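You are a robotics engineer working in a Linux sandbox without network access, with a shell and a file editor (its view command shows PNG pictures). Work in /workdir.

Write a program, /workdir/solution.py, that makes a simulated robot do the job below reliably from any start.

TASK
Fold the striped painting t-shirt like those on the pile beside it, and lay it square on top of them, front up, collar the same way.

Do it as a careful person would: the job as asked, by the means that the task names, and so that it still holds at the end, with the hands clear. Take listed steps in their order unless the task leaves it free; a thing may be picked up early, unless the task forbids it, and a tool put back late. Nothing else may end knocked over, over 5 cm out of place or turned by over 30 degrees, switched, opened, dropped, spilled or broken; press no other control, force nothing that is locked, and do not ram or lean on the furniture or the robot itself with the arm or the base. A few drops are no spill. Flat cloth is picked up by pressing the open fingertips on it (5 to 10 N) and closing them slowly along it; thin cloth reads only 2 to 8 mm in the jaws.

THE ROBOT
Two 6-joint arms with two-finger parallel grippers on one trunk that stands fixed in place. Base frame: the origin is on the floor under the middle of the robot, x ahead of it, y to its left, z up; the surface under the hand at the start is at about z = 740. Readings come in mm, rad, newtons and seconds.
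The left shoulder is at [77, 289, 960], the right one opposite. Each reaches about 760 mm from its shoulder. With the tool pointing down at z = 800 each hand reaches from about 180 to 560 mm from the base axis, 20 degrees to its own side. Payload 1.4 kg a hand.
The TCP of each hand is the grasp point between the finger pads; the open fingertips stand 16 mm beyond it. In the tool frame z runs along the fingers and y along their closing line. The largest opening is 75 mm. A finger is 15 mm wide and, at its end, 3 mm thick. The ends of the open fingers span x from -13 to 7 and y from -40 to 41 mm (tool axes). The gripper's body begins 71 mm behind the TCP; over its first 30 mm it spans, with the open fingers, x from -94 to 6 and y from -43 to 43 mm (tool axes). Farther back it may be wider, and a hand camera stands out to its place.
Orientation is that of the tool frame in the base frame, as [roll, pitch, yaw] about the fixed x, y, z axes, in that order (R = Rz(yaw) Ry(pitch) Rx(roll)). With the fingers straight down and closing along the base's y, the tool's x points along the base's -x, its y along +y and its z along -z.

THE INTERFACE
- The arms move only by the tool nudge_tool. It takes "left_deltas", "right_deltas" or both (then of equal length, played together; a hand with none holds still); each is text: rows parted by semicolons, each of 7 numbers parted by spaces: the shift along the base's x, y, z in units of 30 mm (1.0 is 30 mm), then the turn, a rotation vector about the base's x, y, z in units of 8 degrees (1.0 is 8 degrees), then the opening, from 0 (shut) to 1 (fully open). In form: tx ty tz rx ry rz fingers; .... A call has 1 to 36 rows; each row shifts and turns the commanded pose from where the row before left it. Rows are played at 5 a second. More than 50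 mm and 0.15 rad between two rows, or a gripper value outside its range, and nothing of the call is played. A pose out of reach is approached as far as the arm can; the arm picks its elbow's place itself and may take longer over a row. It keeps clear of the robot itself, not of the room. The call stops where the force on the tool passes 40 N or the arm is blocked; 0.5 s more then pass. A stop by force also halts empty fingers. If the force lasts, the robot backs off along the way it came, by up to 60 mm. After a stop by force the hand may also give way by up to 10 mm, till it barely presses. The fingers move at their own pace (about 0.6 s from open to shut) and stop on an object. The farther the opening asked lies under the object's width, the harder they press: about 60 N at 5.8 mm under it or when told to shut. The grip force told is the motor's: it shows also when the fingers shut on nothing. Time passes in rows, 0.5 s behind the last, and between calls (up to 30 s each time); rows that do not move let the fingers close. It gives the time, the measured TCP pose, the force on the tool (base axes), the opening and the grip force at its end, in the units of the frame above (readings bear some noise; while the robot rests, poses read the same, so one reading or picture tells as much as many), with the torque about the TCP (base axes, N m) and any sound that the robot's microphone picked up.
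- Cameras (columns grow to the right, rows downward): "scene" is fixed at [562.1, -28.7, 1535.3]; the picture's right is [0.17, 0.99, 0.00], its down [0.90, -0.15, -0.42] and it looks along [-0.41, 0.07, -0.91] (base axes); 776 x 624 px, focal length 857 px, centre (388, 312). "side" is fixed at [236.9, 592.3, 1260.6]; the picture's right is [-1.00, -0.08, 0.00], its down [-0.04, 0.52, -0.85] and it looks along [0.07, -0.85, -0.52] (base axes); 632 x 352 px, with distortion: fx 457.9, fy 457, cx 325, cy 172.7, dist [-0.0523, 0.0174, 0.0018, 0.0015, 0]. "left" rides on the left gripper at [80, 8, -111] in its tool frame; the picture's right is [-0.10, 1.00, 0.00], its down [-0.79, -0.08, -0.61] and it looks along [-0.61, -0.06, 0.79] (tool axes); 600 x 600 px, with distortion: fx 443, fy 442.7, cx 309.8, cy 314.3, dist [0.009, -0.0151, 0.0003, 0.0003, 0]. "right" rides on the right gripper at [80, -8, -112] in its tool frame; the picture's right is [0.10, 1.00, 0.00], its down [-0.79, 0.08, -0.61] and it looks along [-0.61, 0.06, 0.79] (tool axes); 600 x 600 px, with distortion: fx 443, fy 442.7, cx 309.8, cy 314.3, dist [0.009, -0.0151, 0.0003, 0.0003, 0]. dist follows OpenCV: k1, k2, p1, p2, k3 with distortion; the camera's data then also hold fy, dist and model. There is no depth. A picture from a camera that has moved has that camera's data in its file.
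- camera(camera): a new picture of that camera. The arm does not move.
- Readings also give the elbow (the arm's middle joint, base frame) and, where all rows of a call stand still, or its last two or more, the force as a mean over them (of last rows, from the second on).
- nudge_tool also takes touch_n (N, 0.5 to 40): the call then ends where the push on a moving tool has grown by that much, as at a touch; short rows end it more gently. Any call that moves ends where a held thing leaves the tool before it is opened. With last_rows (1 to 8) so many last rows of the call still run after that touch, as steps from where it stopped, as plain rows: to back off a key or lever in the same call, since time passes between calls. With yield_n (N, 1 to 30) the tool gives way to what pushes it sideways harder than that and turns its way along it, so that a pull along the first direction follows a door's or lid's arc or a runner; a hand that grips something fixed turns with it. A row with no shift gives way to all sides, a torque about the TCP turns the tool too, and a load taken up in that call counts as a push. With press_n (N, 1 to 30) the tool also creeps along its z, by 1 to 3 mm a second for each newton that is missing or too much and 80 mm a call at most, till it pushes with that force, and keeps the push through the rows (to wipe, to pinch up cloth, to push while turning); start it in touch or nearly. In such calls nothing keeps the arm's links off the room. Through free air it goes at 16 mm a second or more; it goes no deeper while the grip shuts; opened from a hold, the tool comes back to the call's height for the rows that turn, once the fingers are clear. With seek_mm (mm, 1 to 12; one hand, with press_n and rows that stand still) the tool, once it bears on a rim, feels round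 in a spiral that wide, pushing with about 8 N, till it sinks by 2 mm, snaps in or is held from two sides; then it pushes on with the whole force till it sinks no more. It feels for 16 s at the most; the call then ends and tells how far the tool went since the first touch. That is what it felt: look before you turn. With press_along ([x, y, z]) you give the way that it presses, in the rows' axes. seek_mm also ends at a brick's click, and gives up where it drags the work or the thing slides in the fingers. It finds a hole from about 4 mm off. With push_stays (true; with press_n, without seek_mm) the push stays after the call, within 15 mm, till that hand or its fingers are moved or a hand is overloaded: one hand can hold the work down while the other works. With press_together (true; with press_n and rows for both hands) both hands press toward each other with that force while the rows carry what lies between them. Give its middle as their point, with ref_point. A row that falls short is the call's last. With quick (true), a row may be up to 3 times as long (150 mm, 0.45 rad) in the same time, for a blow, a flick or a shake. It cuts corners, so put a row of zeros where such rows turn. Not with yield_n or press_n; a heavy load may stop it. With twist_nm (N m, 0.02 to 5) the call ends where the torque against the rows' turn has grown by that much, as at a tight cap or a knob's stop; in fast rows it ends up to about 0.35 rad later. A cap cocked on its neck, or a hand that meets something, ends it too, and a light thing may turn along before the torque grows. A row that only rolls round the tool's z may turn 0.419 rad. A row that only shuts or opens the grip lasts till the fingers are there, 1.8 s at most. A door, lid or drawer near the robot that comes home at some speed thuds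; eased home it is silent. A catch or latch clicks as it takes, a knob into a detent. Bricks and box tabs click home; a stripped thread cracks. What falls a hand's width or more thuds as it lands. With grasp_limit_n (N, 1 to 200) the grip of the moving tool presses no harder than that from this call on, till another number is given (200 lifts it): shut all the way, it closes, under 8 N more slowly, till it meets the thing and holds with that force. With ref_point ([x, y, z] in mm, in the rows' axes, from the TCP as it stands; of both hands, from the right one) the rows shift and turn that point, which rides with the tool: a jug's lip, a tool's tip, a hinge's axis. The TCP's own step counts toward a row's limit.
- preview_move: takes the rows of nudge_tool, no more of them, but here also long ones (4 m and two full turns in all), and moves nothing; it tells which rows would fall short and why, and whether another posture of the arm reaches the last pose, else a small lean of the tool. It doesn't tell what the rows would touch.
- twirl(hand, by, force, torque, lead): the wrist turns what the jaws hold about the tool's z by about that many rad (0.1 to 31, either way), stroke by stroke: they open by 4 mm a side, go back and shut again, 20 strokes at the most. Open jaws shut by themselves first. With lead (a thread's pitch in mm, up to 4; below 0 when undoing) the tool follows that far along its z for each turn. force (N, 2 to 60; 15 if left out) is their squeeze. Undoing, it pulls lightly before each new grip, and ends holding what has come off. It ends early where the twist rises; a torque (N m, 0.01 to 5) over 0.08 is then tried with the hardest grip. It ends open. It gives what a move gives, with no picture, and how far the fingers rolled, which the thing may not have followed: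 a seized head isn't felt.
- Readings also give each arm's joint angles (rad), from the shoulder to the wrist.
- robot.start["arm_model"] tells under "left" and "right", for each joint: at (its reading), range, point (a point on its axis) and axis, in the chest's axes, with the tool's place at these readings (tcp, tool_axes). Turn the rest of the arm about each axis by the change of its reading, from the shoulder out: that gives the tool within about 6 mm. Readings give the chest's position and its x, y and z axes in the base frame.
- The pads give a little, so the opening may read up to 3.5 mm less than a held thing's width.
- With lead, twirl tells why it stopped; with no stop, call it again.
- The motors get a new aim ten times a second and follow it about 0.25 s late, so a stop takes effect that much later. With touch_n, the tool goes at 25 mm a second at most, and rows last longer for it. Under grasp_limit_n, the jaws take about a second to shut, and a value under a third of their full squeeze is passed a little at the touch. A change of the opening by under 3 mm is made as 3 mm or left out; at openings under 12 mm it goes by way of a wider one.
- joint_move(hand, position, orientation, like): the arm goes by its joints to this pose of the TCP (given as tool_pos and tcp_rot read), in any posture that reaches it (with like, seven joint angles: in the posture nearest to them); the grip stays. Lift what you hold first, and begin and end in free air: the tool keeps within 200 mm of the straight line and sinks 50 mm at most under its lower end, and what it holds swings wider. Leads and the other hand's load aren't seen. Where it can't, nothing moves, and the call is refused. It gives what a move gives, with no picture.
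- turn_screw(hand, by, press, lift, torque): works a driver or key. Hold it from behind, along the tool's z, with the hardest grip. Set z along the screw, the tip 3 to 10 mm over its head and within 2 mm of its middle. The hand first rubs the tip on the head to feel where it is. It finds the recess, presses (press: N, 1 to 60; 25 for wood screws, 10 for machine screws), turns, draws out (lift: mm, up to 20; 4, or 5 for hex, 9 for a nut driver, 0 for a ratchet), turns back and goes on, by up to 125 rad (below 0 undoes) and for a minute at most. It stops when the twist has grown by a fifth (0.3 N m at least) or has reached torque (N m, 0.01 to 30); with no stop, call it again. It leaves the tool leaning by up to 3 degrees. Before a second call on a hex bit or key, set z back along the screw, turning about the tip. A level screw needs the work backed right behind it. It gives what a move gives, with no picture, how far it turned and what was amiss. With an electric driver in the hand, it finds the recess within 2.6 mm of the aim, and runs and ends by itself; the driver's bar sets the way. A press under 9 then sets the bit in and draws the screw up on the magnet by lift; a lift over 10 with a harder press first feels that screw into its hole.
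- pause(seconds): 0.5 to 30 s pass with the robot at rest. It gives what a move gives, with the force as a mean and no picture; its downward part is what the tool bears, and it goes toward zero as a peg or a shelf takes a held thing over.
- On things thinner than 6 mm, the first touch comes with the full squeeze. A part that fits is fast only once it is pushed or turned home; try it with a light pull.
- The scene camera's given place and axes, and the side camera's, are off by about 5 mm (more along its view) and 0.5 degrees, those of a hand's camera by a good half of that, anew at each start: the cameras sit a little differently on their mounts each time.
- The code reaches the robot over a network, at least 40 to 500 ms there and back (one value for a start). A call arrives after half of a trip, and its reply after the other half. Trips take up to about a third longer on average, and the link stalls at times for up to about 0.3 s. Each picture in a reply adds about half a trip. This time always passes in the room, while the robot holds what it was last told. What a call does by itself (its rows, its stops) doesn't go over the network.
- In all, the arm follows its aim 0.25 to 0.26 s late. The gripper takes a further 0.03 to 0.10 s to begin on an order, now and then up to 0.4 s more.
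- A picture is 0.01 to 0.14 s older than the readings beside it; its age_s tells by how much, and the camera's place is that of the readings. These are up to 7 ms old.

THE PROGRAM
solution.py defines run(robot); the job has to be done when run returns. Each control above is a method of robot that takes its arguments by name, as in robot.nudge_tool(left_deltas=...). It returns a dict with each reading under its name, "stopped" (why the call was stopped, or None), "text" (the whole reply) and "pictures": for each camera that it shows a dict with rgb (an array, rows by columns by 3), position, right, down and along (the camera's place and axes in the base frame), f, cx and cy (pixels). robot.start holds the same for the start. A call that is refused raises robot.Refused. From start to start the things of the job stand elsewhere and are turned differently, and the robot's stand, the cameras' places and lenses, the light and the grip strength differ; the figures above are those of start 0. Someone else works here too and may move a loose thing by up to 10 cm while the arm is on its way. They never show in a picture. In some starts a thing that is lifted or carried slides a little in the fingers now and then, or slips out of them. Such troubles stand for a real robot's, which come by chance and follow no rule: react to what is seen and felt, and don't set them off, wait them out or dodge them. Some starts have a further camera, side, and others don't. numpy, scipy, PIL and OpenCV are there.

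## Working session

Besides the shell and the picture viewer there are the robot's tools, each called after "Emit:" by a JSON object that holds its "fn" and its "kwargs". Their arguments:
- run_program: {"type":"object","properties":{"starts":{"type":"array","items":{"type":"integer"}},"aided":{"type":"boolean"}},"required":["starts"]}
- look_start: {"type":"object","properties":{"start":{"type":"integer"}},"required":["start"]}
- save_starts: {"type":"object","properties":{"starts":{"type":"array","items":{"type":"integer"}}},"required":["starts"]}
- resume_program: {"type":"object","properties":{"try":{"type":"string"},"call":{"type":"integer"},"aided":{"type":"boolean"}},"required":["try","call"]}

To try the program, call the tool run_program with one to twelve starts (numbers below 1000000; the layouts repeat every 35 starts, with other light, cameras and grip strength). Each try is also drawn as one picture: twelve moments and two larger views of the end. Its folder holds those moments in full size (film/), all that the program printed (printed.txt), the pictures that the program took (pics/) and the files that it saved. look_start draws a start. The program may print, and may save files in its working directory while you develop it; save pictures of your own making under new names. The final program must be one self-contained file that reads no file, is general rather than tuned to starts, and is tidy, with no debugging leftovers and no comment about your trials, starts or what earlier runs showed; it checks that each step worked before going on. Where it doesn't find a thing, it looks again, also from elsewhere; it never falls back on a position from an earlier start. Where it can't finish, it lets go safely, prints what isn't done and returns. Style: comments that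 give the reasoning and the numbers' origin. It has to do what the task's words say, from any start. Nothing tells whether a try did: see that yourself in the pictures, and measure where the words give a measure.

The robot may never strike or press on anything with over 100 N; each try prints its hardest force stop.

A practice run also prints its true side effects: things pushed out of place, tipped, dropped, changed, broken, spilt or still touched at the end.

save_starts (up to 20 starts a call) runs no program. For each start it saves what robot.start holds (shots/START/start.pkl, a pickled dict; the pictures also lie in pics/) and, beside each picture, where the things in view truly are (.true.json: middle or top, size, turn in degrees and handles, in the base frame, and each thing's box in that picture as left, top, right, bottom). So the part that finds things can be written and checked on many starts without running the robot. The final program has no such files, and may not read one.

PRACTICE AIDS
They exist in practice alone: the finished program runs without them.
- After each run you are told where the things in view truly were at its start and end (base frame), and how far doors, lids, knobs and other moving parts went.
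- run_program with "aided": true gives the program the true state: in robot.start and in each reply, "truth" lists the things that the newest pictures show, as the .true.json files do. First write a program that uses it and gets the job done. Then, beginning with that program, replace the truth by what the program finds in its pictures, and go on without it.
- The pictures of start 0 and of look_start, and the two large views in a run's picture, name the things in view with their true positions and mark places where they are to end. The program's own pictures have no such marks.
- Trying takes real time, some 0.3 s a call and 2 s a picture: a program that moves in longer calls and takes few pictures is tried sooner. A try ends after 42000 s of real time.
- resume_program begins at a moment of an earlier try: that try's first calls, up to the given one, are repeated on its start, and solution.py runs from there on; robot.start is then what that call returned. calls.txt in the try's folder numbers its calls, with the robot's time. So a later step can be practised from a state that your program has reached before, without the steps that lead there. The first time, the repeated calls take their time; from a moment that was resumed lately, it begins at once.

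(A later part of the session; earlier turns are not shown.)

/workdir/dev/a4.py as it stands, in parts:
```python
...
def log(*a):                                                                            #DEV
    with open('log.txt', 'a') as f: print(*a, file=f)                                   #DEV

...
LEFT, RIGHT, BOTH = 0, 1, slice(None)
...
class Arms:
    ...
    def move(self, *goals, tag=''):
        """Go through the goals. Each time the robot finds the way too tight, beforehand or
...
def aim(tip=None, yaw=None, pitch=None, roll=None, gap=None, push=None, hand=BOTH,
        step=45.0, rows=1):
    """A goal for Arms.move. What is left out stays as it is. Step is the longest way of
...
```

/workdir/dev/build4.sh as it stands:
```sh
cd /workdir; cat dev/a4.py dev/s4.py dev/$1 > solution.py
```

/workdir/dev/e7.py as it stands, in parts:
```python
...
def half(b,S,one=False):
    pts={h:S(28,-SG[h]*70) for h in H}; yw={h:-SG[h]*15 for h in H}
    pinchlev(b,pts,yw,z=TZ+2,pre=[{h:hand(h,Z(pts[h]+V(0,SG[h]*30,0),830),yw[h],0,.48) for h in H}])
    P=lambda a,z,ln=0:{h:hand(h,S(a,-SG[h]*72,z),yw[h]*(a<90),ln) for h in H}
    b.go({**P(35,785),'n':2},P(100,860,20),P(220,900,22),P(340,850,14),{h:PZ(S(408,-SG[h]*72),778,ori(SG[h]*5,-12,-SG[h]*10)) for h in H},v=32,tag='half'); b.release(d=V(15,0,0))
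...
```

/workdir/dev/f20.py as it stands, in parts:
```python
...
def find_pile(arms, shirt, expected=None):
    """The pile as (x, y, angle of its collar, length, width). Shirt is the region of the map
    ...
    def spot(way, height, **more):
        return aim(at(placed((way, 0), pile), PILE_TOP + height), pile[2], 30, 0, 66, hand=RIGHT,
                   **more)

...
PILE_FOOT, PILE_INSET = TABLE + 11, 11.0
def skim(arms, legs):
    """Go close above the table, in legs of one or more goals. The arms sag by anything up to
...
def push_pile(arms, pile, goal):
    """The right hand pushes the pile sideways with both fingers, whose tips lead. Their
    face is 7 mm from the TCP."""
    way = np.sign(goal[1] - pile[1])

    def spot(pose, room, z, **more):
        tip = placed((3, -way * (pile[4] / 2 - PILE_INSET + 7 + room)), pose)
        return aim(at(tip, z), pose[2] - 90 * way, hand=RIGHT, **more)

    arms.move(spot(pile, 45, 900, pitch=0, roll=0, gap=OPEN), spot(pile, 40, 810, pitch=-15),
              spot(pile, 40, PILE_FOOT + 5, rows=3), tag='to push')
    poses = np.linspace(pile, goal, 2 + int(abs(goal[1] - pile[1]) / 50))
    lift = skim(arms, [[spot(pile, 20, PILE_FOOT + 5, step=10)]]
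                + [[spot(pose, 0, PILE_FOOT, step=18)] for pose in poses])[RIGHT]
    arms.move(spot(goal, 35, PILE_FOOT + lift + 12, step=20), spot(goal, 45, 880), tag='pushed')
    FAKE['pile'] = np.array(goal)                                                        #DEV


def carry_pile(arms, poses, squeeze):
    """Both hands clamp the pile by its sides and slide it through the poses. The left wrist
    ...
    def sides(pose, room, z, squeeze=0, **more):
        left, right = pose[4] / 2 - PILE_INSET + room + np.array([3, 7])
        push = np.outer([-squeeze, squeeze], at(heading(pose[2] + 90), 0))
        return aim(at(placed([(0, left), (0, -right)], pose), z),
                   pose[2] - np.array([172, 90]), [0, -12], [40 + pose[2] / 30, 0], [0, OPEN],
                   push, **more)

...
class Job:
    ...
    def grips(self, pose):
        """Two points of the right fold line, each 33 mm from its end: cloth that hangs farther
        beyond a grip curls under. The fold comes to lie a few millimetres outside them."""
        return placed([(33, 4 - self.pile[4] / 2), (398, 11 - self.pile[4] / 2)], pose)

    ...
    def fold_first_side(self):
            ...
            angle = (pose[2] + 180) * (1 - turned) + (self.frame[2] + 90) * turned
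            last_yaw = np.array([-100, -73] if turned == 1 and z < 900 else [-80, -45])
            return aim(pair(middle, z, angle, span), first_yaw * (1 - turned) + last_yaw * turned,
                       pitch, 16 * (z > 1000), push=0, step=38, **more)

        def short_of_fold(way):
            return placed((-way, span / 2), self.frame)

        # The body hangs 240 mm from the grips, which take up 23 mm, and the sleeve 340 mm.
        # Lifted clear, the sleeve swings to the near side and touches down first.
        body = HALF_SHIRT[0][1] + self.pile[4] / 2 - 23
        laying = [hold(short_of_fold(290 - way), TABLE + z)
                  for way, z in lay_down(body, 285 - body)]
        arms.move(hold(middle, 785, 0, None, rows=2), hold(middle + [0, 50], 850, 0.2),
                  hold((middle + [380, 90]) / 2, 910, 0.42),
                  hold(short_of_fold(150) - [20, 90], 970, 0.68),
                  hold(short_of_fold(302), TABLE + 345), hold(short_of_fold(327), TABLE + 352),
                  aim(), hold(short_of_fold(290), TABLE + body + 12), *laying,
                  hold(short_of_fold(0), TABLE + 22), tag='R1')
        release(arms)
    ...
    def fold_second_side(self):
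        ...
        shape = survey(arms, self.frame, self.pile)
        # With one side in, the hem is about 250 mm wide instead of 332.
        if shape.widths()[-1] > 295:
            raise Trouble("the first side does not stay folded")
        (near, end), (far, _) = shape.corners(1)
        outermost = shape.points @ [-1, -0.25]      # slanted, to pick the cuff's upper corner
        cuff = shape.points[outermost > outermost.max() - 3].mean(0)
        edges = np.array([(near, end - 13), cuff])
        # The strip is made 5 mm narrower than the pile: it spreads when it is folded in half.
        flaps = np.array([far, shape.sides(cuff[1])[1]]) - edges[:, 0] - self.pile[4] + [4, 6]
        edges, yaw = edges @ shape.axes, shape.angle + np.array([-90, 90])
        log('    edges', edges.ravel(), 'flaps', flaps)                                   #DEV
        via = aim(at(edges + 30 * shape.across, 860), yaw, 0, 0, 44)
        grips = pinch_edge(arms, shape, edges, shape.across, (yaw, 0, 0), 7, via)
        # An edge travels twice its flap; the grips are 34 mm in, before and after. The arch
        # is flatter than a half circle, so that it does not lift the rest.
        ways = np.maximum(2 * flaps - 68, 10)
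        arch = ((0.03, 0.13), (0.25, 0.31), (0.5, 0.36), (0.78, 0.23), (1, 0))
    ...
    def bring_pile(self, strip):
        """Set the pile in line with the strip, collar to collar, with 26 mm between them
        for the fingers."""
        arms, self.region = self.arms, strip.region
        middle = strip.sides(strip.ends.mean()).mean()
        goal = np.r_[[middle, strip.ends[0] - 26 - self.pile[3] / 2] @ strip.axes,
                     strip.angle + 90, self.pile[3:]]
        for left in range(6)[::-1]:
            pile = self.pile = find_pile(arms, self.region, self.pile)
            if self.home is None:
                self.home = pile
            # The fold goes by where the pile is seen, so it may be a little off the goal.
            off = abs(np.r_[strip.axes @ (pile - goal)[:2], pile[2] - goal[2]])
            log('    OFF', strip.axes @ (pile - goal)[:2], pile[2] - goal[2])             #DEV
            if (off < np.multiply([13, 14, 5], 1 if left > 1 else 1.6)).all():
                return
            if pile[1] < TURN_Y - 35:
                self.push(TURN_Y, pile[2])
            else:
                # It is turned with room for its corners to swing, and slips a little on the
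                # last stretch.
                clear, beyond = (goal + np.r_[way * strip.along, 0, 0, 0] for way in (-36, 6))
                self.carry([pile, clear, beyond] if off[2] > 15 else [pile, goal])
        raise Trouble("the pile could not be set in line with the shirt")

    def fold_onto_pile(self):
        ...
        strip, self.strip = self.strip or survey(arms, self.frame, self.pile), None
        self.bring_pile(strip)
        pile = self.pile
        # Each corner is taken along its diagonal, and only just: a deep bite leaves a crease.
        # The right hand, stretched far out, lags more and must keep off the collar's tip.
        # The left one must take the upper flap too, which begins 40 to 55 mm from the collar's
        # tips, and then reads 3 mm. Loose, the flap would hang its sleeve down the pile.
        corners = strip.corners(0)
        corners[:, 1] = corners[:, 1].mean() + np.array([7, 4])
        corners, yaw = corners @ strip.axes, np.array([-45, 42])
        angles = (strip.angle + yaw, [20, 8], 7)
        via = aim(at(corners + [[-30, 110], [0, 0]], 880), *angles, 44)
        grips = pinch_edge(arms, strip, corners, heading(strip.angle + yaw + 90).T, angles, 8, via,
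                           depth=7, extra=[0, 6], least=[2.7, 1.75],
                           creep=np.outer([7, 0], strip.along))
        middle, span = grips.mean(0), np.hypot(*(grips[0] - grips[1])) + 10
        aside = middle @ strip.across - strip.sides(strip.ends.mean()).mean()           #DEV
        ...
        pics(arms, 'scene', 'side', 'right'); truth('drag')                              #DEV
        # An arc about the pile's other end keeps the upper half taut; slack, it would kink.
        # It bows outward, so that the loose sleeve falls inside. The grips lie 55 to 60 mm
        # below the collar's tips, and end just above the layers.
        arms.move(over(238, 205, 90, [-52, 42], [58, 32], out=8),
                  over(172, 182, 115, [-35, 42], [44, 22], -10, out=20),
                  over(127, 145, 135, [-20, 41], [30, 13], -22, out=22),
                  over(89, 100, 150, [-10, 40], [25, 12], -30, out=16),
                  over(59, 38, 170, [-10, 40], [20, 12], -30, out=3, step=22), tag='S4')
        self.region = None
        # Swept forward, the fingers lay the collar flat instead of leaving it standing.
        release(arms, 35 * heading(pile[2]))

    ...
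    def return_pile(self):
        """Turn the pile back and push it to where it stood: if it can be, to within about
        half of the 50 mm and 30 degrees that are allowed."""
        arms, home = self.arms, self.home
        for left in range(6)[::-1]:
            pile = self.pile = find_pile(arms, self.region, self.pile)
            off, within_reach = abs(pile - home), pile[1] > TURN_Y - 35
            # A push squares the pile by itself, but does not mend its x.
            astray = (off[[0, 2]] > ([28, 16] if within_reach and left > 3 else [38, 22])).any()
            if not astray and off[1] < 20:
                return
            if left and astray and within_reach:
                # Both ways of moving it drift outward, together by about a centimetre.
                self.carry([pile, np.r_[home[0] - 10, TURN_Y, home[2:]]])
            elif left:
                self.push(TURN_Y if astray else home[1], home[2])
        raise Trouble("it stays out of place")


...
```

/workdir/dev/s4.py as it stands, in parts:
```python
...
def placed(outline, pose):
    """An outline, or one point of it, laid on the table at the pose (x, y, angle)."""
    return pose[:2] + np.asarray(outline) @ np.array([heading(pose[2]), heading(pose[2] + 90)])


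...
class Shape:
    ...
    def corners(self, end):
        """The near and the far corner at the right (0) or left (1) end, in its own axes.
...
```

```bash
cd /workdir && grep -n -A8 "^HALF_SHIRT" dev/s4.py; cp dev/f20.py dev/f21.py && python3 - <<'E'
p='/workdir/dev/f21.py'; s=open(p).read()
def rep(a,b):
    global s
    assert s.count(a)==1,(s.count(a),a); s=s.replace(a,b)
rep('''    """The right hand pushes the pile sideways with both fingers, whose tips lead. Their
    face is 7 mm from the TCP."""''','''    """The right hand pushes the pile sideways with both fingers, whose tips lead. Their
    face is 7 mm from the TCP. On a long way they work up on to the cloth, and lowered there
    they would jam. So they are set against it anew every 100 mm at most."""''')
rep('''              spot(pile, 40, PILE_FOOT + 5, rows=3), tag='to push')
    poses = np.linspace(pile, goal, 2 + int(abs(goal[1] - pile[1]) / 50))
    lift = skim(arms, [[spot(pile, 20, PILE_FOOT + 5, step=10)]]
                + [[spot(pose, 0, PILE_FOOT, step=18)] for pose in poses])[RIGHT]
    arms.move(spot(goal, 35, PILE_FOOT + lift + 12, step=20), spot(goal, 45, 880), tag='pushed')
''','''              tag='to push')
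    poses = np.linspace(pile, goal, 2 + int(abs(goal[1] - pile[1]) / 100))
    for start, end in zip(poses, poses[1:]):
        skim(arms, [[spot(start, 40, PILE_FOOT + 15, step=20),
                     spot(start, 40, PILE_FOOT + 5, rows=2), aim(),
                     spot(start, 20, PILE_FOOT + 5, step=10)],
                    [spot(start, 0, PILE_FOOT, step=18)], [spot(end, 0, PILE_FOOT, step=18)]])
    arms.move(spot(goal, 35, PILE_FOOT + 15, step=20), spot(goal, 45, 880), tag='pushed')
''')
rep('''        beyond a grip curls under. The fold comes to lie a few millimetres outside them."""
        return placed([(33, 4 - self.pile[4] / 2), (398, 11 - self.pile[4] / 2)], pose)''',
'''        beyond a grip curls under. The fold comes to lie a few millimetres outside them, and
        is to be 6 mm inside the pile's outline."""
        return placed([(32, 10 - self.pile[4] / 2), (398, 17 - self.pile[4] / 2)], pose)''')
rep('''        # The body hangs 240 mm from the grips, which take up 23 mm, and the sleeve 340 mm.
''','''        # The body hangs 230 mm from the grips, which take up 23 mm, and the sleeve 330 mm.
''')
rep("self.pile[4] / 2 - 23\n","self.pile[4] / 2 - 6 - 23\n")
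rep('''        # The strip is made 5 mm narrower than the pile: it spreads when it is folded in half.
        flaps = np.array([far, shape.sides(cuff[1])[1]]) - edges[:, 0] - self.pile[4] + [4, 6]''',
'''        # The strip is made 11 mm narrower than the pile: it spreads when it is folded in half.
        flaps = np.array([far, shape.sides(cuff[1])[1]]) - edges[:, 0] - self.pile[4] + [10, 12]''')
rep("corners[:, 1] = corners[:, 1].mean() + np.array([7, 4])","corners[:, 1] = max(corners[:, 1].mean(), strip.ends[0] + 16) + np.array([5, 4])")
rep("out=3, step=22","out=2, step=22")
rep('''        for left in range(6)[::-1]:
            pile = self.pile = find_pile(arms, self.region, self.pile)
            off, within_reach''','''        for left in range(7)[::-1]:
            pile = self.pile = find_pile(arms, self.region, self.pile)
            off, within_reach''')
rep("within_reach and left > 3","within_reach and left > 1")
open(p,'w').write(s)
E
diff dev/f20.py dev/f21.py; bash dev/build4.sh f21.py; time python3 dev/dry3.py 2,22,6 '!!|FAILED|TROUBLE' 2>/dev/null | cut -c1-200
```

```text
7:HALF_SHIRT = [(0, 166), (264, 167), (248, 205), (336, 260), (346, 252), (408, 143),
8-              (438, 66), (451, 54), (436, 25)]
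9-# The same for a folded one, from its middle, in parts of its length and width.
10-HALF_FOLDED = [(-0.49, 0.37), (-0.44, 0.455), (-0.26, 0.485), (0.40, 0.497), (0.46, 0.35),
11-               (0.50, 0.275), (0.455, 0.13)]
12-SHIRT, FOLDED = (np.array(half + [(a, -b) for a, b in half[::-1]], float)
13-                 for half in (HALF_SHIRT, HALF_FOLDED))
14-PILE_TOP = TABLE + 42       # two folded shirts of 21 mm
15-PILE_RIM = TABLE + 28       # the height at which the upper one is widest
322c322,323
<     face is 7 mm from the TCP."""
---
>     face is 7 mm from the TCP. On a long way they work up on to the cloth, and lowered there
>     they would jam. So they are set against it anew every 100 mm at most."""
330,334c331,338
<               spot(pile, 40, PILE_FOOT + 5, rows=3), tag='to push')
<     poses = np.linspace(pile, goal, 2 + int(abs(goal[1] - pile[1]) / 50))
<     lift = skim(arms, [[spot(pile, 20, PILE_FOOT + 5, step=10)]]
<                 + [[spot(pose, 0, PILE_FOOT, step=18)] for pose in poses])[RIGHT]
<     arms.move(spot(goal, 35, PILE_FOOT + lift + 12, step=20), spot(goal, 45, 880), tag='pushed')
---
>               tag='to push')
>     poses = np.linspace(pile, goal, 2 + int(abs(goal[1] - pile[1]) / 100))
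>     for start, end in zip(poses, poses[1:]):
>         skim(arms, [[spot(start, 40, PILE_FOOT + 15, step=20),
>                      spot(start, 40, PILE_FOOT + 5, rows=2), aim(),
>                      spot(start, 20, PILE_FOOT + 5, step=10)],
>                     [spot(start, 0, PILE_FOOT, step=18)], [spot(end, 0, PILE_FOOT, step=18)]])
>     arms.move(spot(goal, 35, PILE_FOOT + 15, step=20), spot(goal, 45, 880), tag='pushed')
402,403c406,408
<         beyond a grip curls under. The fold comes to lie a few millimetres outside them."""
<         return placed([(33, 4 - self.pile[4] / 2), (398, 11 - self.pile[4] / 2)], pose)
---
>         beyond a grip curls under. The fold comes to lie a few millimetres outside them, and
>         is to be 6 mm inside the pile's outline."""
>         return placed([(32, 10 - self.pile[4] / 2), (398, 17 - self.pile[4] / 2)], pose)
468c473
<         # The body hangs 240 mm from the grips, which take up 23 mm, and the sleeve 340 mm.
---
>         # The body hangs 230 mm from the grips, which take up 23 mm, and the sleeve 330 mm.
470c475
<         body = HALF_SHIRT[0][1] + self.pile[4] / 2 - 23
---
>         body = HALF_SHIRT[0][1] + self.pile[4] / 2 - 6 - 23
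493,494c498,499
<         # The strip is made 5 mm narrower than the pile: it spreads when it is folded in half.
<         flaps = np.array([far, shape.sides(cuff[1])[1]]) - edges[:, 0] - self.pile[4] + [4, 6]
---
>         # The strip is made 11 mm narrower than the pile: it spreads when it is folded in half.
>         flaps = np.array([far, shape.sides(cuff[1])[1]]) - edges[:, 0] - self.pile[4] + [10, 12]
564c569
<         corners[:, 1] = corners[:, 1].mean() + np.array([7, 4])
---
>         corners[:, 1] = max(corners[:, 1].mean(), strip.ends[0] + 16) + np.array([5, 4])
613c618
<                   over(59, 38, 170, [-10, 40], [20, 12], -30, out=3, step=22), tag='S4')
---
>                   over(59, 38, 170, [-10, 40], [20, 12], -30, out=2, step=22), tag='S4')
641c646
<         for left in range(6)[::-1]:
---
>         for left in range(7)[::-1]:
645c650
<             astray = (off[[0, 2]] > ([28, 16] if within_reach and left > 3 else [38, 22])).any()
---
>             astray = (off[[0, 2]] > ([28, 16] if within_reach and left > 1 else [38, 22])).any()
2 time 232 cpu 7.2
In doubt: the collar is curled, or it lies a little far back.
22 time 245 cpu 7.7
In doubt: the collar is curled, or it lies a little far back.
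6 time 256 cpu 8.3
real	0m23.664s
user	0m23.328s
sys	0m0.541s
```

```bash
cd /workdir && ls runs/035_start184/*.png | head -20; python3 - <<'E'
import cv2,numpy as np,re
L=open('/workdir/runs/035_start184/log.txt').read().split('\n')
print([l for l in L if 'SHIRT' in l or 'HOVER' in l or 'pinch ' in l or 'TRUTH shirt' in l][:12])
im=cv2.imread('/workdir/runs/035_start184/top01_cal.png'); print(im.shape)
E
grep -n "CORNER\|^CELL\|^GRID" dev/s4.py | head -5
```

```text
runs/035_start184/film.png
runs/035_start184/top01_cal.png
runs/035_start184/top02_pile.png
runs/035_start184/top03_cal.png
runs/035_start184/top04_pile.png
runs/035_start184/top05_shape.png
runs/035_start184/top06_shape.png
runs/035_start184/top07_pile.png
runs/035_start184/top08_pile.png
runs/035_start184/top09_pile.png
runs/035_start184/top10_hem.png
runs/035_start184/top11_yoke.png
runs/035_start184/top12_done.png
runs/035_start184/top13_pile.png
runs/035_start184/top14_pile.png
runs/035_start184/top15_pile.png
['    SHIRT [297.3  98.1  -1.8] agree 0.87 1.00 [ 0.8 -0.3  0.7  1.2 -0.7  1.7  0.1 -0.5  0.3  0.  -0.1  0.2]', '    TRUTH shirt  low [ 440. -320.  750.] [-91.] [0]', '    TRUTH shirt t up [ 430. -325.  771.] [-89.] [0]', '    TRUTH shirt hirt [528.  93. 742.] [ 302.  267.  742.  291.  -66.  742.  635. -163.  743.  651.  342.  743.] [731.  87. 742.] [748.]', '    SHIRT [227.7  62.3   0.4] agree 0.90 0.98 [ 0.4 -0.9  1.1  1.5 -0.   0.8 -0.1 -0.1  0.4 -0.3  0.  -0. ]', '    TRUTH shirt  low [ 440. -320.  750.] [-91.] [0]', '    TRUTH shirt t up [ 430. -325.  771.] [-89.] [0]', '    TRUTH shirt hirt [460.  63. 742.] [ 229.  228.  742.  229. -104.  741.  576. -188.  742.  574.  315.  743.] [662.  63. 742.] [747.]', '    pinch [261.3 -26.1 626.3 -16.3] [-11.7 -10.   -0.   12.   36.8   0.1]', '    HOVER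 [229.2  61.2   0.4] agree 0.31 1.00', '.. pinch slack/stand/table/gap [12. 21. 37. 25.] spare 0 of 17 end [265. -31. 744. -12. -10.  -0. 625. -19. 745.  12.  37.   0.]', '    pinch [444.8 413.9 292.9 143.7] [-103.3   -3.1   -0.    76.6    6.1   -0. ]']
(660, 1260, 3)
18:CELL, CORNER = 2.0, np.array([130.0, -720.0])
19:GRID = CORNER + CELL * np.moveaxis(np.mgrid[:330, :630], 0, -1)
145:        centre = CORNER + CELL + cell * np.array(np.unravel_index(scores.argmax(), scores.shape))
199:    corners = np.int32(np.round((outline - CORNER) / CELL * 8))[:, ::-1]
227:    cell = tuple(float(k) for k in (seed - CORNER)[::-1] / CELL)
```

```bash
cd /workdir && python3 - <<'E'
import cv2,numpy as np
im=cv2.imread('/workdir/runs/035_start184/top03_cal.png')[::-1,::-1].copy()
def px(x,y): return int((y+720)),int((x-130))
o=np.array([229.2,61.2])
for (a,b),c in (((398,-83),(0,0,255)),((400,-77),(255,0,0))):
    for s in(-23,23):
        x,y=o+[a,b+s]; cv2.line(im,px(x-7,y),px(x+7,y),c,1)
    cv2.circle(im,px(*(o+[a,b])),1,c,-1)
t=im[430:600,620:940][::-1,::-1]
cv2.imwrite('/tmp/a.png',cv2.resize(t,None,fx=4,fy=4,interpolation=cv2.INTER_CUBIC))
E
```

```text
(no output)
```

View /tmp/a.png

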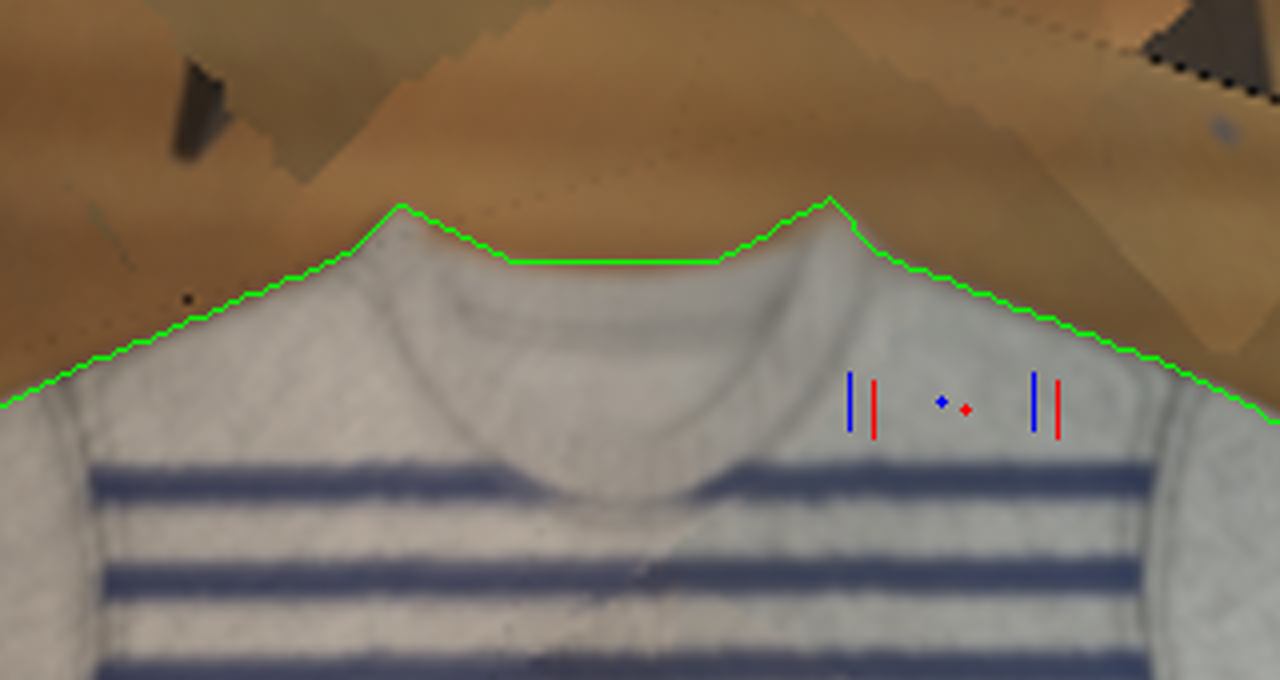

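```bash
cd /workdir && sed -i 's|placed(\[(32, 10 - self.pile\[4\] / 2), (398, 17|placed([(33, 10 - self.pile[4] / 2), (399, 17|' dev/f21.py && grep -n "(33, 10" dev/f21.py && bash dev/build4.sh f21.py && python3 dev/dry3.py 2,9,19,25 '!!|FAILED|TROUBLE' 2>/dev/null | cut -c1-200
```

```text
408:        return placed([(33, 10 - self.pile[4] / 2), (399, 17 - self.pile[4] / 2)], pose)
2 time 232 cpu 7.4
In doubt: the collar is curled, or it lies a little far back.
9 time 256 cpu 8.0
19 time 231 cpu 7.1
In doubt: the collar is curled, or it lies a little far back.
25 time 235 cpu 7.5
```

Emit:
{"fn": "run_program", "kwargs": {"starts": [356,357,360,362,344,319,330,355,353,352,345,331], "aided": true}}

```text
start 356: the program ran to its end; ended at 229 s after 158 calls; force stops 0; side effects: none; picture: runs/038_start356/film.png
truly, at the start (base frame, mm): striped t-shirt middle [442.0, 68.0, 742.0], its own corners (two of the hem, then the upper outer ends) [[208.0, 232.0, 742.0], [213.0, -101.0, 742.0], [560.0, -183.0, 743.0], [554.0, 322.0, 743.0]], the middle of its top edge [645.0, 71.0, 742.0], 100% lying open; folded striped t-shirt middle [330.0, -325.0, 771.0], turned -89.0 degrees; folded striped t-shirt middle [340.0, -321.0, 750.0], turned -91.0 degrees
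truly, at the end (base frame, mm): striped t-shirt middle [327.0, -327.0, 794.0], its own corners (two of the hem, then the upper outer ends) [[411.0, -308.0, 791.0], [408.0, -357.0, 788.0], [357.0, -283.0, 809.0], [356.0, -317.0, 797.0]], the middle of its top edge [422.0, -330.0, 783.0], 29% lying open; folded striped t-shirt middle [336.0, -325.0, 771.0], turned -92.0 degrees; folded striped t-shirt middle [349.0, -330.0, 750.0], turned -92.0 degrees

start 357: the program ran to its end; ended at 337 s after 192 calls; force stops 0; side effects: none; picture: runs/038_start357/film.png
truly, at the start (base frame, mm): striped t-shirt middle [446.0, 98.0, 742.0], its own corners (two of the hem, then the upper outer ends) [[186.0, 215.0, 742.0], [252.0, -111.0, 742.0], [609.0, -126.0, 743.0], [508.0, 369.0, 743.0]], the middle of its top edge [645.0, 139.0, 742.0], 100% lying open; folded striped t-shirt middle [330.0, -375.0, 771.0], turned -89.0 degrees; folded striped t-shirt middle [340.0, -371.0, 750.0], turned -91.0 degrees
truly, at the end (base frame, mm): striped t-shirt middle [343.0, -378.0, 793.0], its own corners (two of the hem, then the upper outer ends) [[423.0, -357.0, 792.0], [430.0, -389.0, 789.0], [373.0, -329.0, 797.0], [372.0, -384.0, 787.0]], the middle of its top edge [450.0, -392.0, 768.0], 29% lying open; folded striped t-shirt middle [330.0, -379.0, 771.0], turned -90.0 degrees; folded striped t-shirt middle [342.0, -384.0, 750.0], turned -92.0 degrees

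start 360: the program ran to its end; ended at 287 s after 170 calls; force stops 0; side effects: none; picture: runs/038_start360/film.png
truly, at the start (base frame, mm): striped t-shirt middle [509.0, -4.0, 742.0], its own corners (two of the hem, then the upper outer ends) [[289.0, 177.0, 742.0], [267.0, -155.0, 742.0], [606.0, -264.0, 743.0], [641.0, 240.0, 743.0]], the middle of its top edge [712.0, -18.0, 742.0], 100% lying open; folded striped t-shirt middle [380.0, -475.0, 771.0], turned -89.0 degrees; folded striped t-shirt middle [390.0, -471.0, 750.0], turned -91.0 degrees
truly, at the end (base frame, mm): striped t-shirt middle [386.0, -478.0, 795.0], its own corners (two of the hem, then the upper outer ends) [[478.0, -461.0, 791.0], [485.0, -499.0, 788.0], [373.0, -488.0, 793.0], [417.0, -448.0, 801.0]], the middle of its top edge [496.0, -482.0, 786.0], 29% lying open; folded striped t-shirt middle [408.0, -469.0, 771.0], turned -88.0 degrees; folded striped t-shirt middle [420.0, -464.0, 750.0], turned -87.0 degrees
In doubt: the collar is curled, or it lies a little far back.

start 362: the program ran to its end; ended at 265 s after 159 calls; force stops 0; side effects: none; picture: runs/038_start362/film.png
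truly, at the start (base frame, mm): striped t-shirt middle [462.0, 99.0, 742.0], its own corners (two of the hem, then the upper outer ends) [[251.0, 291.0, 742.0], [213.0, -40.0, 742.0], [548.0, -164.0, 743.0], [605.0, 337.0, 743.0]], the middle of its top edge [664.0, 77.0, 742.0], 100% lying open; folded striped t-shirt middle [330.0, -375.0, 771.0], turned -89.0 degrees; folded striped t-shirt middle [340.0, -371.0, 750.0], turned -91.0 degrees
truly, at the end (base frame, mm): striped t-shirt middle [326.0, -374.0, 795.0], its own corners (two of the hem, then the upper outer ends) [[404.0, -346.0, 791.0], [406.0, -381.0, 796.0], [353.0, -314.0, 806.0], [388.0, -328.0, 791.0]], the middle of its top edge [439.0, -377.0, 783.0], 28% lying open; folded striped t-shirt middle [333.0, -374.0, 771.0], turned -90.0 degrees; folded striped t-shirt middle [347.0, -378.0, 750.0], turned -91.0 degrees

start 344: the program ran to its end; ended at 264 s after 167 calls; force stops 0; side effects: none; picture: runs/038_start344/film.png
truly, at the start (base frame, mm): striped t-shirt middle [460.0, 49.0, 742.0], its own corners (two of the hem, then the upper outer ends) [[194.0, 152.0, 742.0], [277.0, -170.0, 742.0], [634.0, -167.0, 743.0], [508.0, 322.0, 743.0]], the middle of its top edge [656.0, 99.0, 742.0], 100% lying open; folded striped t-shirt middle [330.0, -425.0, 771.0], turned -89.0 degrees; folded striped t-shirt middle [340.0, -421.0, 750.0], turned -91.0 degrees
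truly, at the end (base frame, mm): striped t-shirt middle [324.0, -419.0, 795.0], its own corners (two of the hem, then the upper outer ends) [[410.0, -389.0, 792.0], [416.0, -423.0, 791.0], [351.0, -396.0, 814.0], [362.0, -413.0, 803.0]], the middle of its top edge [434.0, -441.0, 794.0], 29% lying open; folded striped t-shirt middle [335.0, -429.0, 771.0], turned -90.0 degrees; folded striped t-shirt middle [350.0, -432.0, 750.0], turned -91.0 degrees

start 319: the program ran to its end; ended at 267 s after 176 calls; force stops 0; side effects: none; picture: runs/038_start319/film.png
truly, at the start (base frame, mm): striped t-shirt middle [473.0, 106.0, 742.0], its own corners (two of the hem, then the upper outer ends) [[222.0, 242.0, 742.0], [265.0, -89.0, 742.0], [619.0, -130.0, 743.0], [555.0, 371.0, 743.0]], the middle of its top edge [674.0, 132.0, 742.0], 100% lying open; folded striped t-shirt middle [330.0, -375.0, 771.0], turned -89.0 degrees; folded striped t-shirt middle [340.0, -371.0, 750.0], turned -91.0 degrees
truly, at the end (base frame, mm): striped t-shirt middle [337.0, -392.0, 794.0], its own corners (two of the hem, then the upper outer ends) [[407.0, -392.0, 798.0], [418.0, -423.0, 790.0], [371.0, -331.0, 807.0], [388.0, -341.0, 794.0]], the middle of its top edge [447.0, -385.0, 783.0], 28% lying open; folded striped t-shirt middle [339.0, -379.0, 771.0], turned -91.0 degrees; folded striped t-shirt middle [351.0, -383.0, 750.0], turned -91.0 degrees

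start 330: the program ran to its end; ended at 272 s after 164 calls; force stops 0; side effects: none; picture: runs/038_start330/film.png
truly, at the start (base frame, mm): striped t-shirt middle [466.0, 8.0, 742.0], its own corners (two of the hem, then the upper outer ends) [[189.0, 79.0, 742.0], [310.0, -231.0, 742.0], [664.0, -185.0, 743.0], [481.0, 285.0, 743.0]], the middle of its top edge [655.0, 82.0, 742.0], 100% lying open; folded striped t-shirt middle [330.0, -475.0, 771.0], turned -89.0 degrees; folded striped t-shirt middle [340.0, -471.0, 750.0], turned -91.0 degrees
truly, at the end (base frame, mm): striped t-shirt middle [352.0, -479.0, 793.0], its own corners (two of the hem, then the upper outer ends) [[434.0, -460.0, 793.0], [446.0, -493.0, 790.0], [381.0, -429.0, 798.0], [390.0, -484.0, 790.0]], the middle of its top edge [460.0, -484.0, 781.0], 29% lying open; folded striped t-shirt middle [347.0, -477.0, 771.0], turned -89.0 degrees; folded striped t-shirt middle [360.0, -480.0, 750.0], turned -91.0 degrees

start 355: the program ran to its end; ended at 316 s after 170 calls; force stops 0; side effects: none; picture: runs/038_start355/film.png
truly, at the start (base frame, mm): striped t-shirt middle [455.0, 38.0, 742.0], its own corners (two of the hem, then the upper outer ends) [[176.0, 98.0, 742.0], [308.0, -207.0, 742.0], [660.0, -148.0, 743.0], [460.0, 315.0, 743.0]], the middle of its top edge [641.0, 118.0, 742.0], 100% lying open; folded striped t-shirt middle [330.0, -425.0, 771.0], turned -89.0 degrees; folded striped t-shirt middle [340.0, -421.0, 750.0], turned -91.0 degrees
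truly, at the end (base frame, mm): striped t-shirt middle [333.0, -433.0, 794.0], its own corners (two of the hem, then the upper outer ends) [[412.0, -412.0, 795.0], [412.0, -450.0, 791.0], [367.0, -373.0, 802.0], [368.0, -444.0, 791.0]], the middle of its top edge [439.0, -440.0, 783.0], 29% lying open; folded striped t-shirt middle [330.0, -423.0, 771.0], turned -91.0 degrees; folded striped t-shirt middle [346.0, -427.0, 750.0], turned -91.0 degrees

start 353: the program ran to its end; ended at 247 s after 163 calls; force stops 0; side effects: none; picture: runs/038_start353/film.png
truly, at the start (base frame, mm): striped t-shirt middle [484.0, -62.0, 742.0], its own corners (two of the hem, then the upper outer ends) [[239.0, 83.0, 742.0], [268.0, -249.0, 742.0], [621.0, -304.0, 743.0], [576.0, 199.0, 743.0]], the middle of its top edge [686.0, -44.0, 742.0], 100% lying open; folded striped t-shirt middle [380.0, -475.0, 771.0], turned -89.0 degrees; folded striped t-shirt middle [390.0, -471.0, 750.0], turned -91.0 degrees
truly, at the end (base frame, mm): striped t-shirt middle [402.0, -485.0, 794.0], its own corners (two of the hem, then the upper outer ends) [[476.0, -473.0, 790.0], [491.0, -500.0, 794.0], [416.0, -424.0, 802.0], [472.0, -450.0, 792.0]], the middle of its top edge [506.0, -486.0, 783.0], 27% lying open; folded striped t-shirt middle [404.0, -471.0, 771.0], turned -92.0 degrees; folded striped t-shirt middle [414.0, -476.0, 750.0], turned -91.0 degrees

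start 352: the program ran to its end; ended at 229 s after 151 calls; force stops 0; side effects: none; picture: runs/038_start352/film.png
truly, at the start (base frame, mm): striped t-shirt middle [430.0, 9.0, 742.0], its own corners (two of the hem, then the upper outer ends) [[232.0, 214.0, 742.0], [172.0, -113.0, 742.0], [497.0, -260.0, 743.0], [588.0, 236.0, 743.0]], the middle of its top edge [630.0, -28.0, 742.0], 100% lying open; folded striped t-shirt middle [330.0, -475.0, 771.0], turned -89.0 degrees; folded striped t-shirt middle [340.0, -471.0, 750.0], turned -91.0 degrees
truly, at the end (base frame, mm): striped t-shirt middle [333.0, -485.0, 795.0], its own corners (two of the hem, then the upper outer ends) [[408.0, -482.0, 793.0], [412.0, -512.0, 791.0], [351.0, -444.0, 812.0], [376.0, -479.0, 790.0]], the middle of its top edge [447.0, -486.0, 783.0], 29% lying open; folded striped t-shirt middle [353.0, -477.0, 771.0], turned -91.0 degrees; folded striped t-shirt middle [365.0, -481.0, 750.0], turned -91.0 degrees

start 345: the program ran to its end; ended at 239 s after 144 calls; force stops 0; side effects: none; picture: runs/038_start345/film.png
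truly, at the start (base frame, mm): striped t-shirt middle [436.0, -28.0, 742.0], its own corners (two of the hem, then the upper outer ends) [[199.0, 130.0, 742.0], [211.0, -203.0, 742.0], [560.0, -276.0, 743.0], [542.0, 229.0, 743.0]], the middle of its top edge [639.0, -20.0, 742.0], 100% lying open; folded striped t-shirt middle [380.0, -475.0, 771.0], turned -89.0 degrees; folded striped t-shirt middle [390.0, -471.0, 750.0], turned -91.0 degrees
truly, at the end (base frame, mm): striped t-shirt middle [379.0, -480.0, 794.0], its own corners (two of the hem, then the upper outer ends) [[474.0, -449.0, 791.0], [472.0, -482.0, 789.0], [431.0, -441.0, 798.0], [436.0, -431.0, 790.0]], the middle of its top edge [485.0, -490.0, 790.0], 28% lying open; folded striped t-shirt middle [383.0, -476.0, 771.0], turned -90.0 degrees; folded striped t-shirt middle [394.0, -480.0, 750.0], turned -91.0 degrees

start 331: the program ran to its end; ended at 236 s after 159 calls; force stops 0; side effects: none; picture: runs/038_start331/film.png
truly, at the start (base frame, mm): striped t-shirt middle [441.0, 10.0, 742.0], its own corners (two of the hem, then the upper outer ends) [[240.0, 213.0, 742.0], [185.0, -116.0, 742.0], [512.0, -258.0, 743.0], [596.0, 240.0, 743.0]], the middle of its top edge [641.0, -24.0, 742.0], 100% lying open; folded striped t-shirt middle [330.0, -475.0, 771.0], turned -89.0 degrees; folded striped t-shirt middle [340.0, -471.0, 750.0], turned -91.0 degrees
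truly, at the end (base frame, mm): striped t-shirt middle [339.0, -482.0, 796.0], its own corners (two of the hem, then the upper outer ends) [[439.0, -450.0, 792.0], [435.0, -483.0, 788.0], [300.0, -484.0, 795.0], [394.0, -444.0, 790.0]], the middle of its top edge [445.0, -486.0, 790.0], 27% lying open; folded striped t-shirt middle [354.0, -476.0, 771.0], turned -90.0 degrees; folded striped t-shirt middle [366.0, -480.0, 750.0], turned -91.0 degrees
In doubt: the collar is curled, or it lies a little far back.
```

```bash
cd /workdir; cat > /tmp/end.json <<'E'
{"356":[336,-325,-92],"357":[330,-379,-90],"360":[408,-469,-88],"362":[333,-374,-90],"344":[335,-429,-90],"319":[339,-379,-91],"330":[347,-477,-89],"355":[330,-423,-91],"353":[404,-471,-92],"352":[353,-477,-91],"345":[383,-476,-90],"331":[354,-476,-90]}
E
python3 dev/h33.py 'runs/038_*'; python3 dev/h34.py 'runs/038_*'; python3 dev/measure.py runs/038_*
```

```text
          near    far     cL     cR  chest cuffIn cuffAl   grip      n   midY  neckY    sl2    sl1   left  right      W
038 319     84     89     19     13    161     70    108    3.6      1    -13     -2     40     49     -3     17    201
038 330     93     86     21     18    173     57     95    5.9      1     -3     -7     -7     47      4     11    202
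038 331     80     90     17     14    163     46     98    2.4      2     -5     -8     34     -7      3     14    204
038 344     84     89     16     13    177     56    107    2.6      2     11     -9     17     35     16      0    203
038 345     89     87     25     16    168     43    103    4.0      1     -5    -15     46     36      2     15    205
038 352     79     87     12     18    168     42    116    4.3      2     -8     -5      1     33      3     14    204
038 353     88     87     18     14    166     56     96    4.2      1    -13    -10     26     49     -7     13    193
038 355     89     86     16     16    174     46    111    2.9      1     -9    -12    -19     52     -5     15    197
038 356     88     88     19     17    175     47    117    3.4      1     -3     -4      8     43     11      9    207
038 357     83     88     16     17    169     54    100    3.1      1      1    -11     -4     51      5      7    199
038 360    101     85     24     12    180     72    102    3.0      1     -6    -12     24    -16      7      9    203
038 362     91     85     21     15    166     50    100    6.1      1      0     -3     48     61     -1      3    189
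mean      87.4   87.3   18.5   15.1  169.9   53.3  104.3    3.8    1.2   -4.4   -8.2   17.9   35.9    2.9   10.7  200.5
sd         5.8    1.6    3.5    2.0    5.6    9.3    7.2    1.1    0.4    6.2    3.8   21.2   22.6    6.1    4.9    5.0
grip {'near': 0.27, 'far': -0.61, 'cL': 0.28, 'cR': 0.4, 'chest': -0.23, 'cuffIn': -0.06, 'cuffAl': -0.3, 'grip': 1.0, 'n': -0.35, 'midY': -0.06, 'neckY': 0.39, 'sl2': 0.12, 'sl1': 0.5, 'left': -0.29, 'right': -0.11, 'W': -0.46}
sl2 {'near': 0.06, 'far': 0.13, 'cL': 0.49, 'cR': -0.57, 'chest': -0.49, 'cuffIn': 0.16, 'cuffAl': -0.29, 'grip': 0.12, 'n': -0.01, 'midY': -0.05, 'neckY': 0.14, 'sl2': 1.0, 'sl1': -0.2, 'left': -0.12, 'right': 0.0, 'W': -0.14}
left {'near': -0.01, 'far': 0.25, 'cL': 0.05, 'cR': -0.0, 'chest': 0.62, 'cuffIn': 0.03, 'cuffAl': 0.22, 'grip': -0.29, 'n': 0.39, 'midY': 0.8, 'neckY': -0.02, 'sl2': -0.12, 'sl1': -0.31, 'left': 1.0, 'right': -0.61, 'W': 0.63}
W {'near': -0.15, 'far': 0.52, 'cL': 0.04, 'cR': 0.1, 'chest': 0.31, 'cuffIn': -0.05, 'cuffAl': 0.41, 'grip': -0.46, 'n': 0.34, 'midY': 0.12, 'neckY': -0.09, 'sl2': -0.14, 'sl1': -0.49, 'left': 0.63, 'right': 0.23, 'W': 1.0}
          estAl  trueAl trueAlN    estX   trueX afterAl afterAlN  afterX    far0    near     far      cL    flap      g2    grip
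038 356     108     104      90    -240    -237     117     100      40      85      88      88      19     151     2.6     3.4
038 355     110     100      87    -245    -240     111      98      40      83      89      86      16     152     2.4     2.9
038 352     110     103      85    -242    -241     116      98      45      83      79      87      12     150     4.3     4.3
038 344     114     108      94    -233    -234     107      95      33      87      84      89      16     147     4.1     2.6
038 360     117     110      91    -242    -239     102      84      13      84     101      85      24     145     2.3     3.0
038 357     117     104      94    -238    -237     100      90      34      85      83      88      16     148     4.3     3.1
038 331     119     109      94    -241    -239      98      81      45      88      80      90      17     150     3.1     2.4
038 362     120     109      97    -243    -232     100      86      34      81      91      85      21     148     2.9     6.1
038 330     120     106      96    -241    -233      95      82      29      83      93      86      21     145     2.4     5.9
038 345     129     114     101    -241    -235     103      85      45      84      89      87      25     150     2.7     4.0
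038 353     129     117     102    -241    -224      96      81      30      83      88      87      18     144     2.8     4.2
038 319     134     128     116    -235    -212     108      99      20      81      84      89      19     145     3.5     3.6
mean      118.9   109.4    95.6  -240.2  -233.5   104.3    90.0    34.0    84.0    87.4    87.3    18.5   147.8     3.1     3.8
sd          7.9     7.2     7.7     3.2     7.8     7.2     7.2     9.5     2.1     5.8     1.6     3.5     2.7     0.7     1.1
afterAl {'estAl': -0.54, 'trueAl': -0.24, 'trueAlN': -0.34, 'estX': 0.06, 'trueX': -0.17, 'afterAl': 1.0, 'afterAlN': 0.91, 'afterX': 0.27, 'far0': -0.04, 'near': -0.28, 'far': 0.12, 'cL': -0.43, 'flap': 0.54, 'g2': 0.22, 'grip': -0.3}
near {'estAl': 0.08, 'trueAl': 0.03, 'trueAlN': -0.03, 'estX': -0.35, 'trueX': -0.08, 'afterAl': -0.28, 'afterAlN': -0.38, 'afterX': -0.6, 'far0': -0.35, 'near': 1.0, 'far': -0.73, 'cL': 0.77, 'flap': -0.34, 'g2': -0.76, 'grip': 0.27}
grip {'estAl': 0.24, 'trueAl': 0.06, 'trueAlN': 0.14, 'estX': -0.32, 'trueX': 0.2, 'afterAl': -0.3, 'afterAlN': -0.28, 'afterX': -0.04, 'far0': -0.64, 'near': 0.27, 'far': -0.61, 'cL': 0.28, 'flap': -0.23, 'g2': -0.22, 'grip': 1.0}
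319 size 232 x 206 widths [186. 190. 194.] | beyond edge: collar +6 fold -4 left -3 right +20
330 size 230 x 206 widths [196. 200. 198.] | beyond edge: collar +12 fold -12 left +8 right +8
331 size 221 x 201 widths [180. 198. 190.] | beyond edge: collar -6 fold -3 left +0 right +12
344 size 228 x 202 widths [122. 202. 192.] | beyond edge: collar -4 fold +3 left +13 right +1
345 size 223 x 205 widths [188. 202. 192.] | beyond edge: collar -7 fold +1 left +6 right +10
352 size 232 x 202 widths [192. 198. 156.] | beyond edge: collar -12 fold +14 left -1 right +14
353 size 230 x 199 widths [182. 187. 132.] | beyond edge: collar +9 fold -8 left -11 right +21
355 size 225 x 198 widths [190. 192. 188.] | beyond edge: collar +0 fold -5 left -3 right +12
356 size 226 x 210 widths [145. 203. 200.] | beyond edge: collar -6 fold +3 left +7 right +14
357 size 235 x 201 widths [192. 200. 194.] | beyond edge: collar +17 fold -10 left +6 right +5
360 size 222 x 206 widths [198. 204. 118.] | beyond edge: collar -21 fold +14 left +5 right +12
362 size 235 x 193 widths [178. 186. 186.] | beyond edge: collar +5 fold +1 left +1 right +3
```

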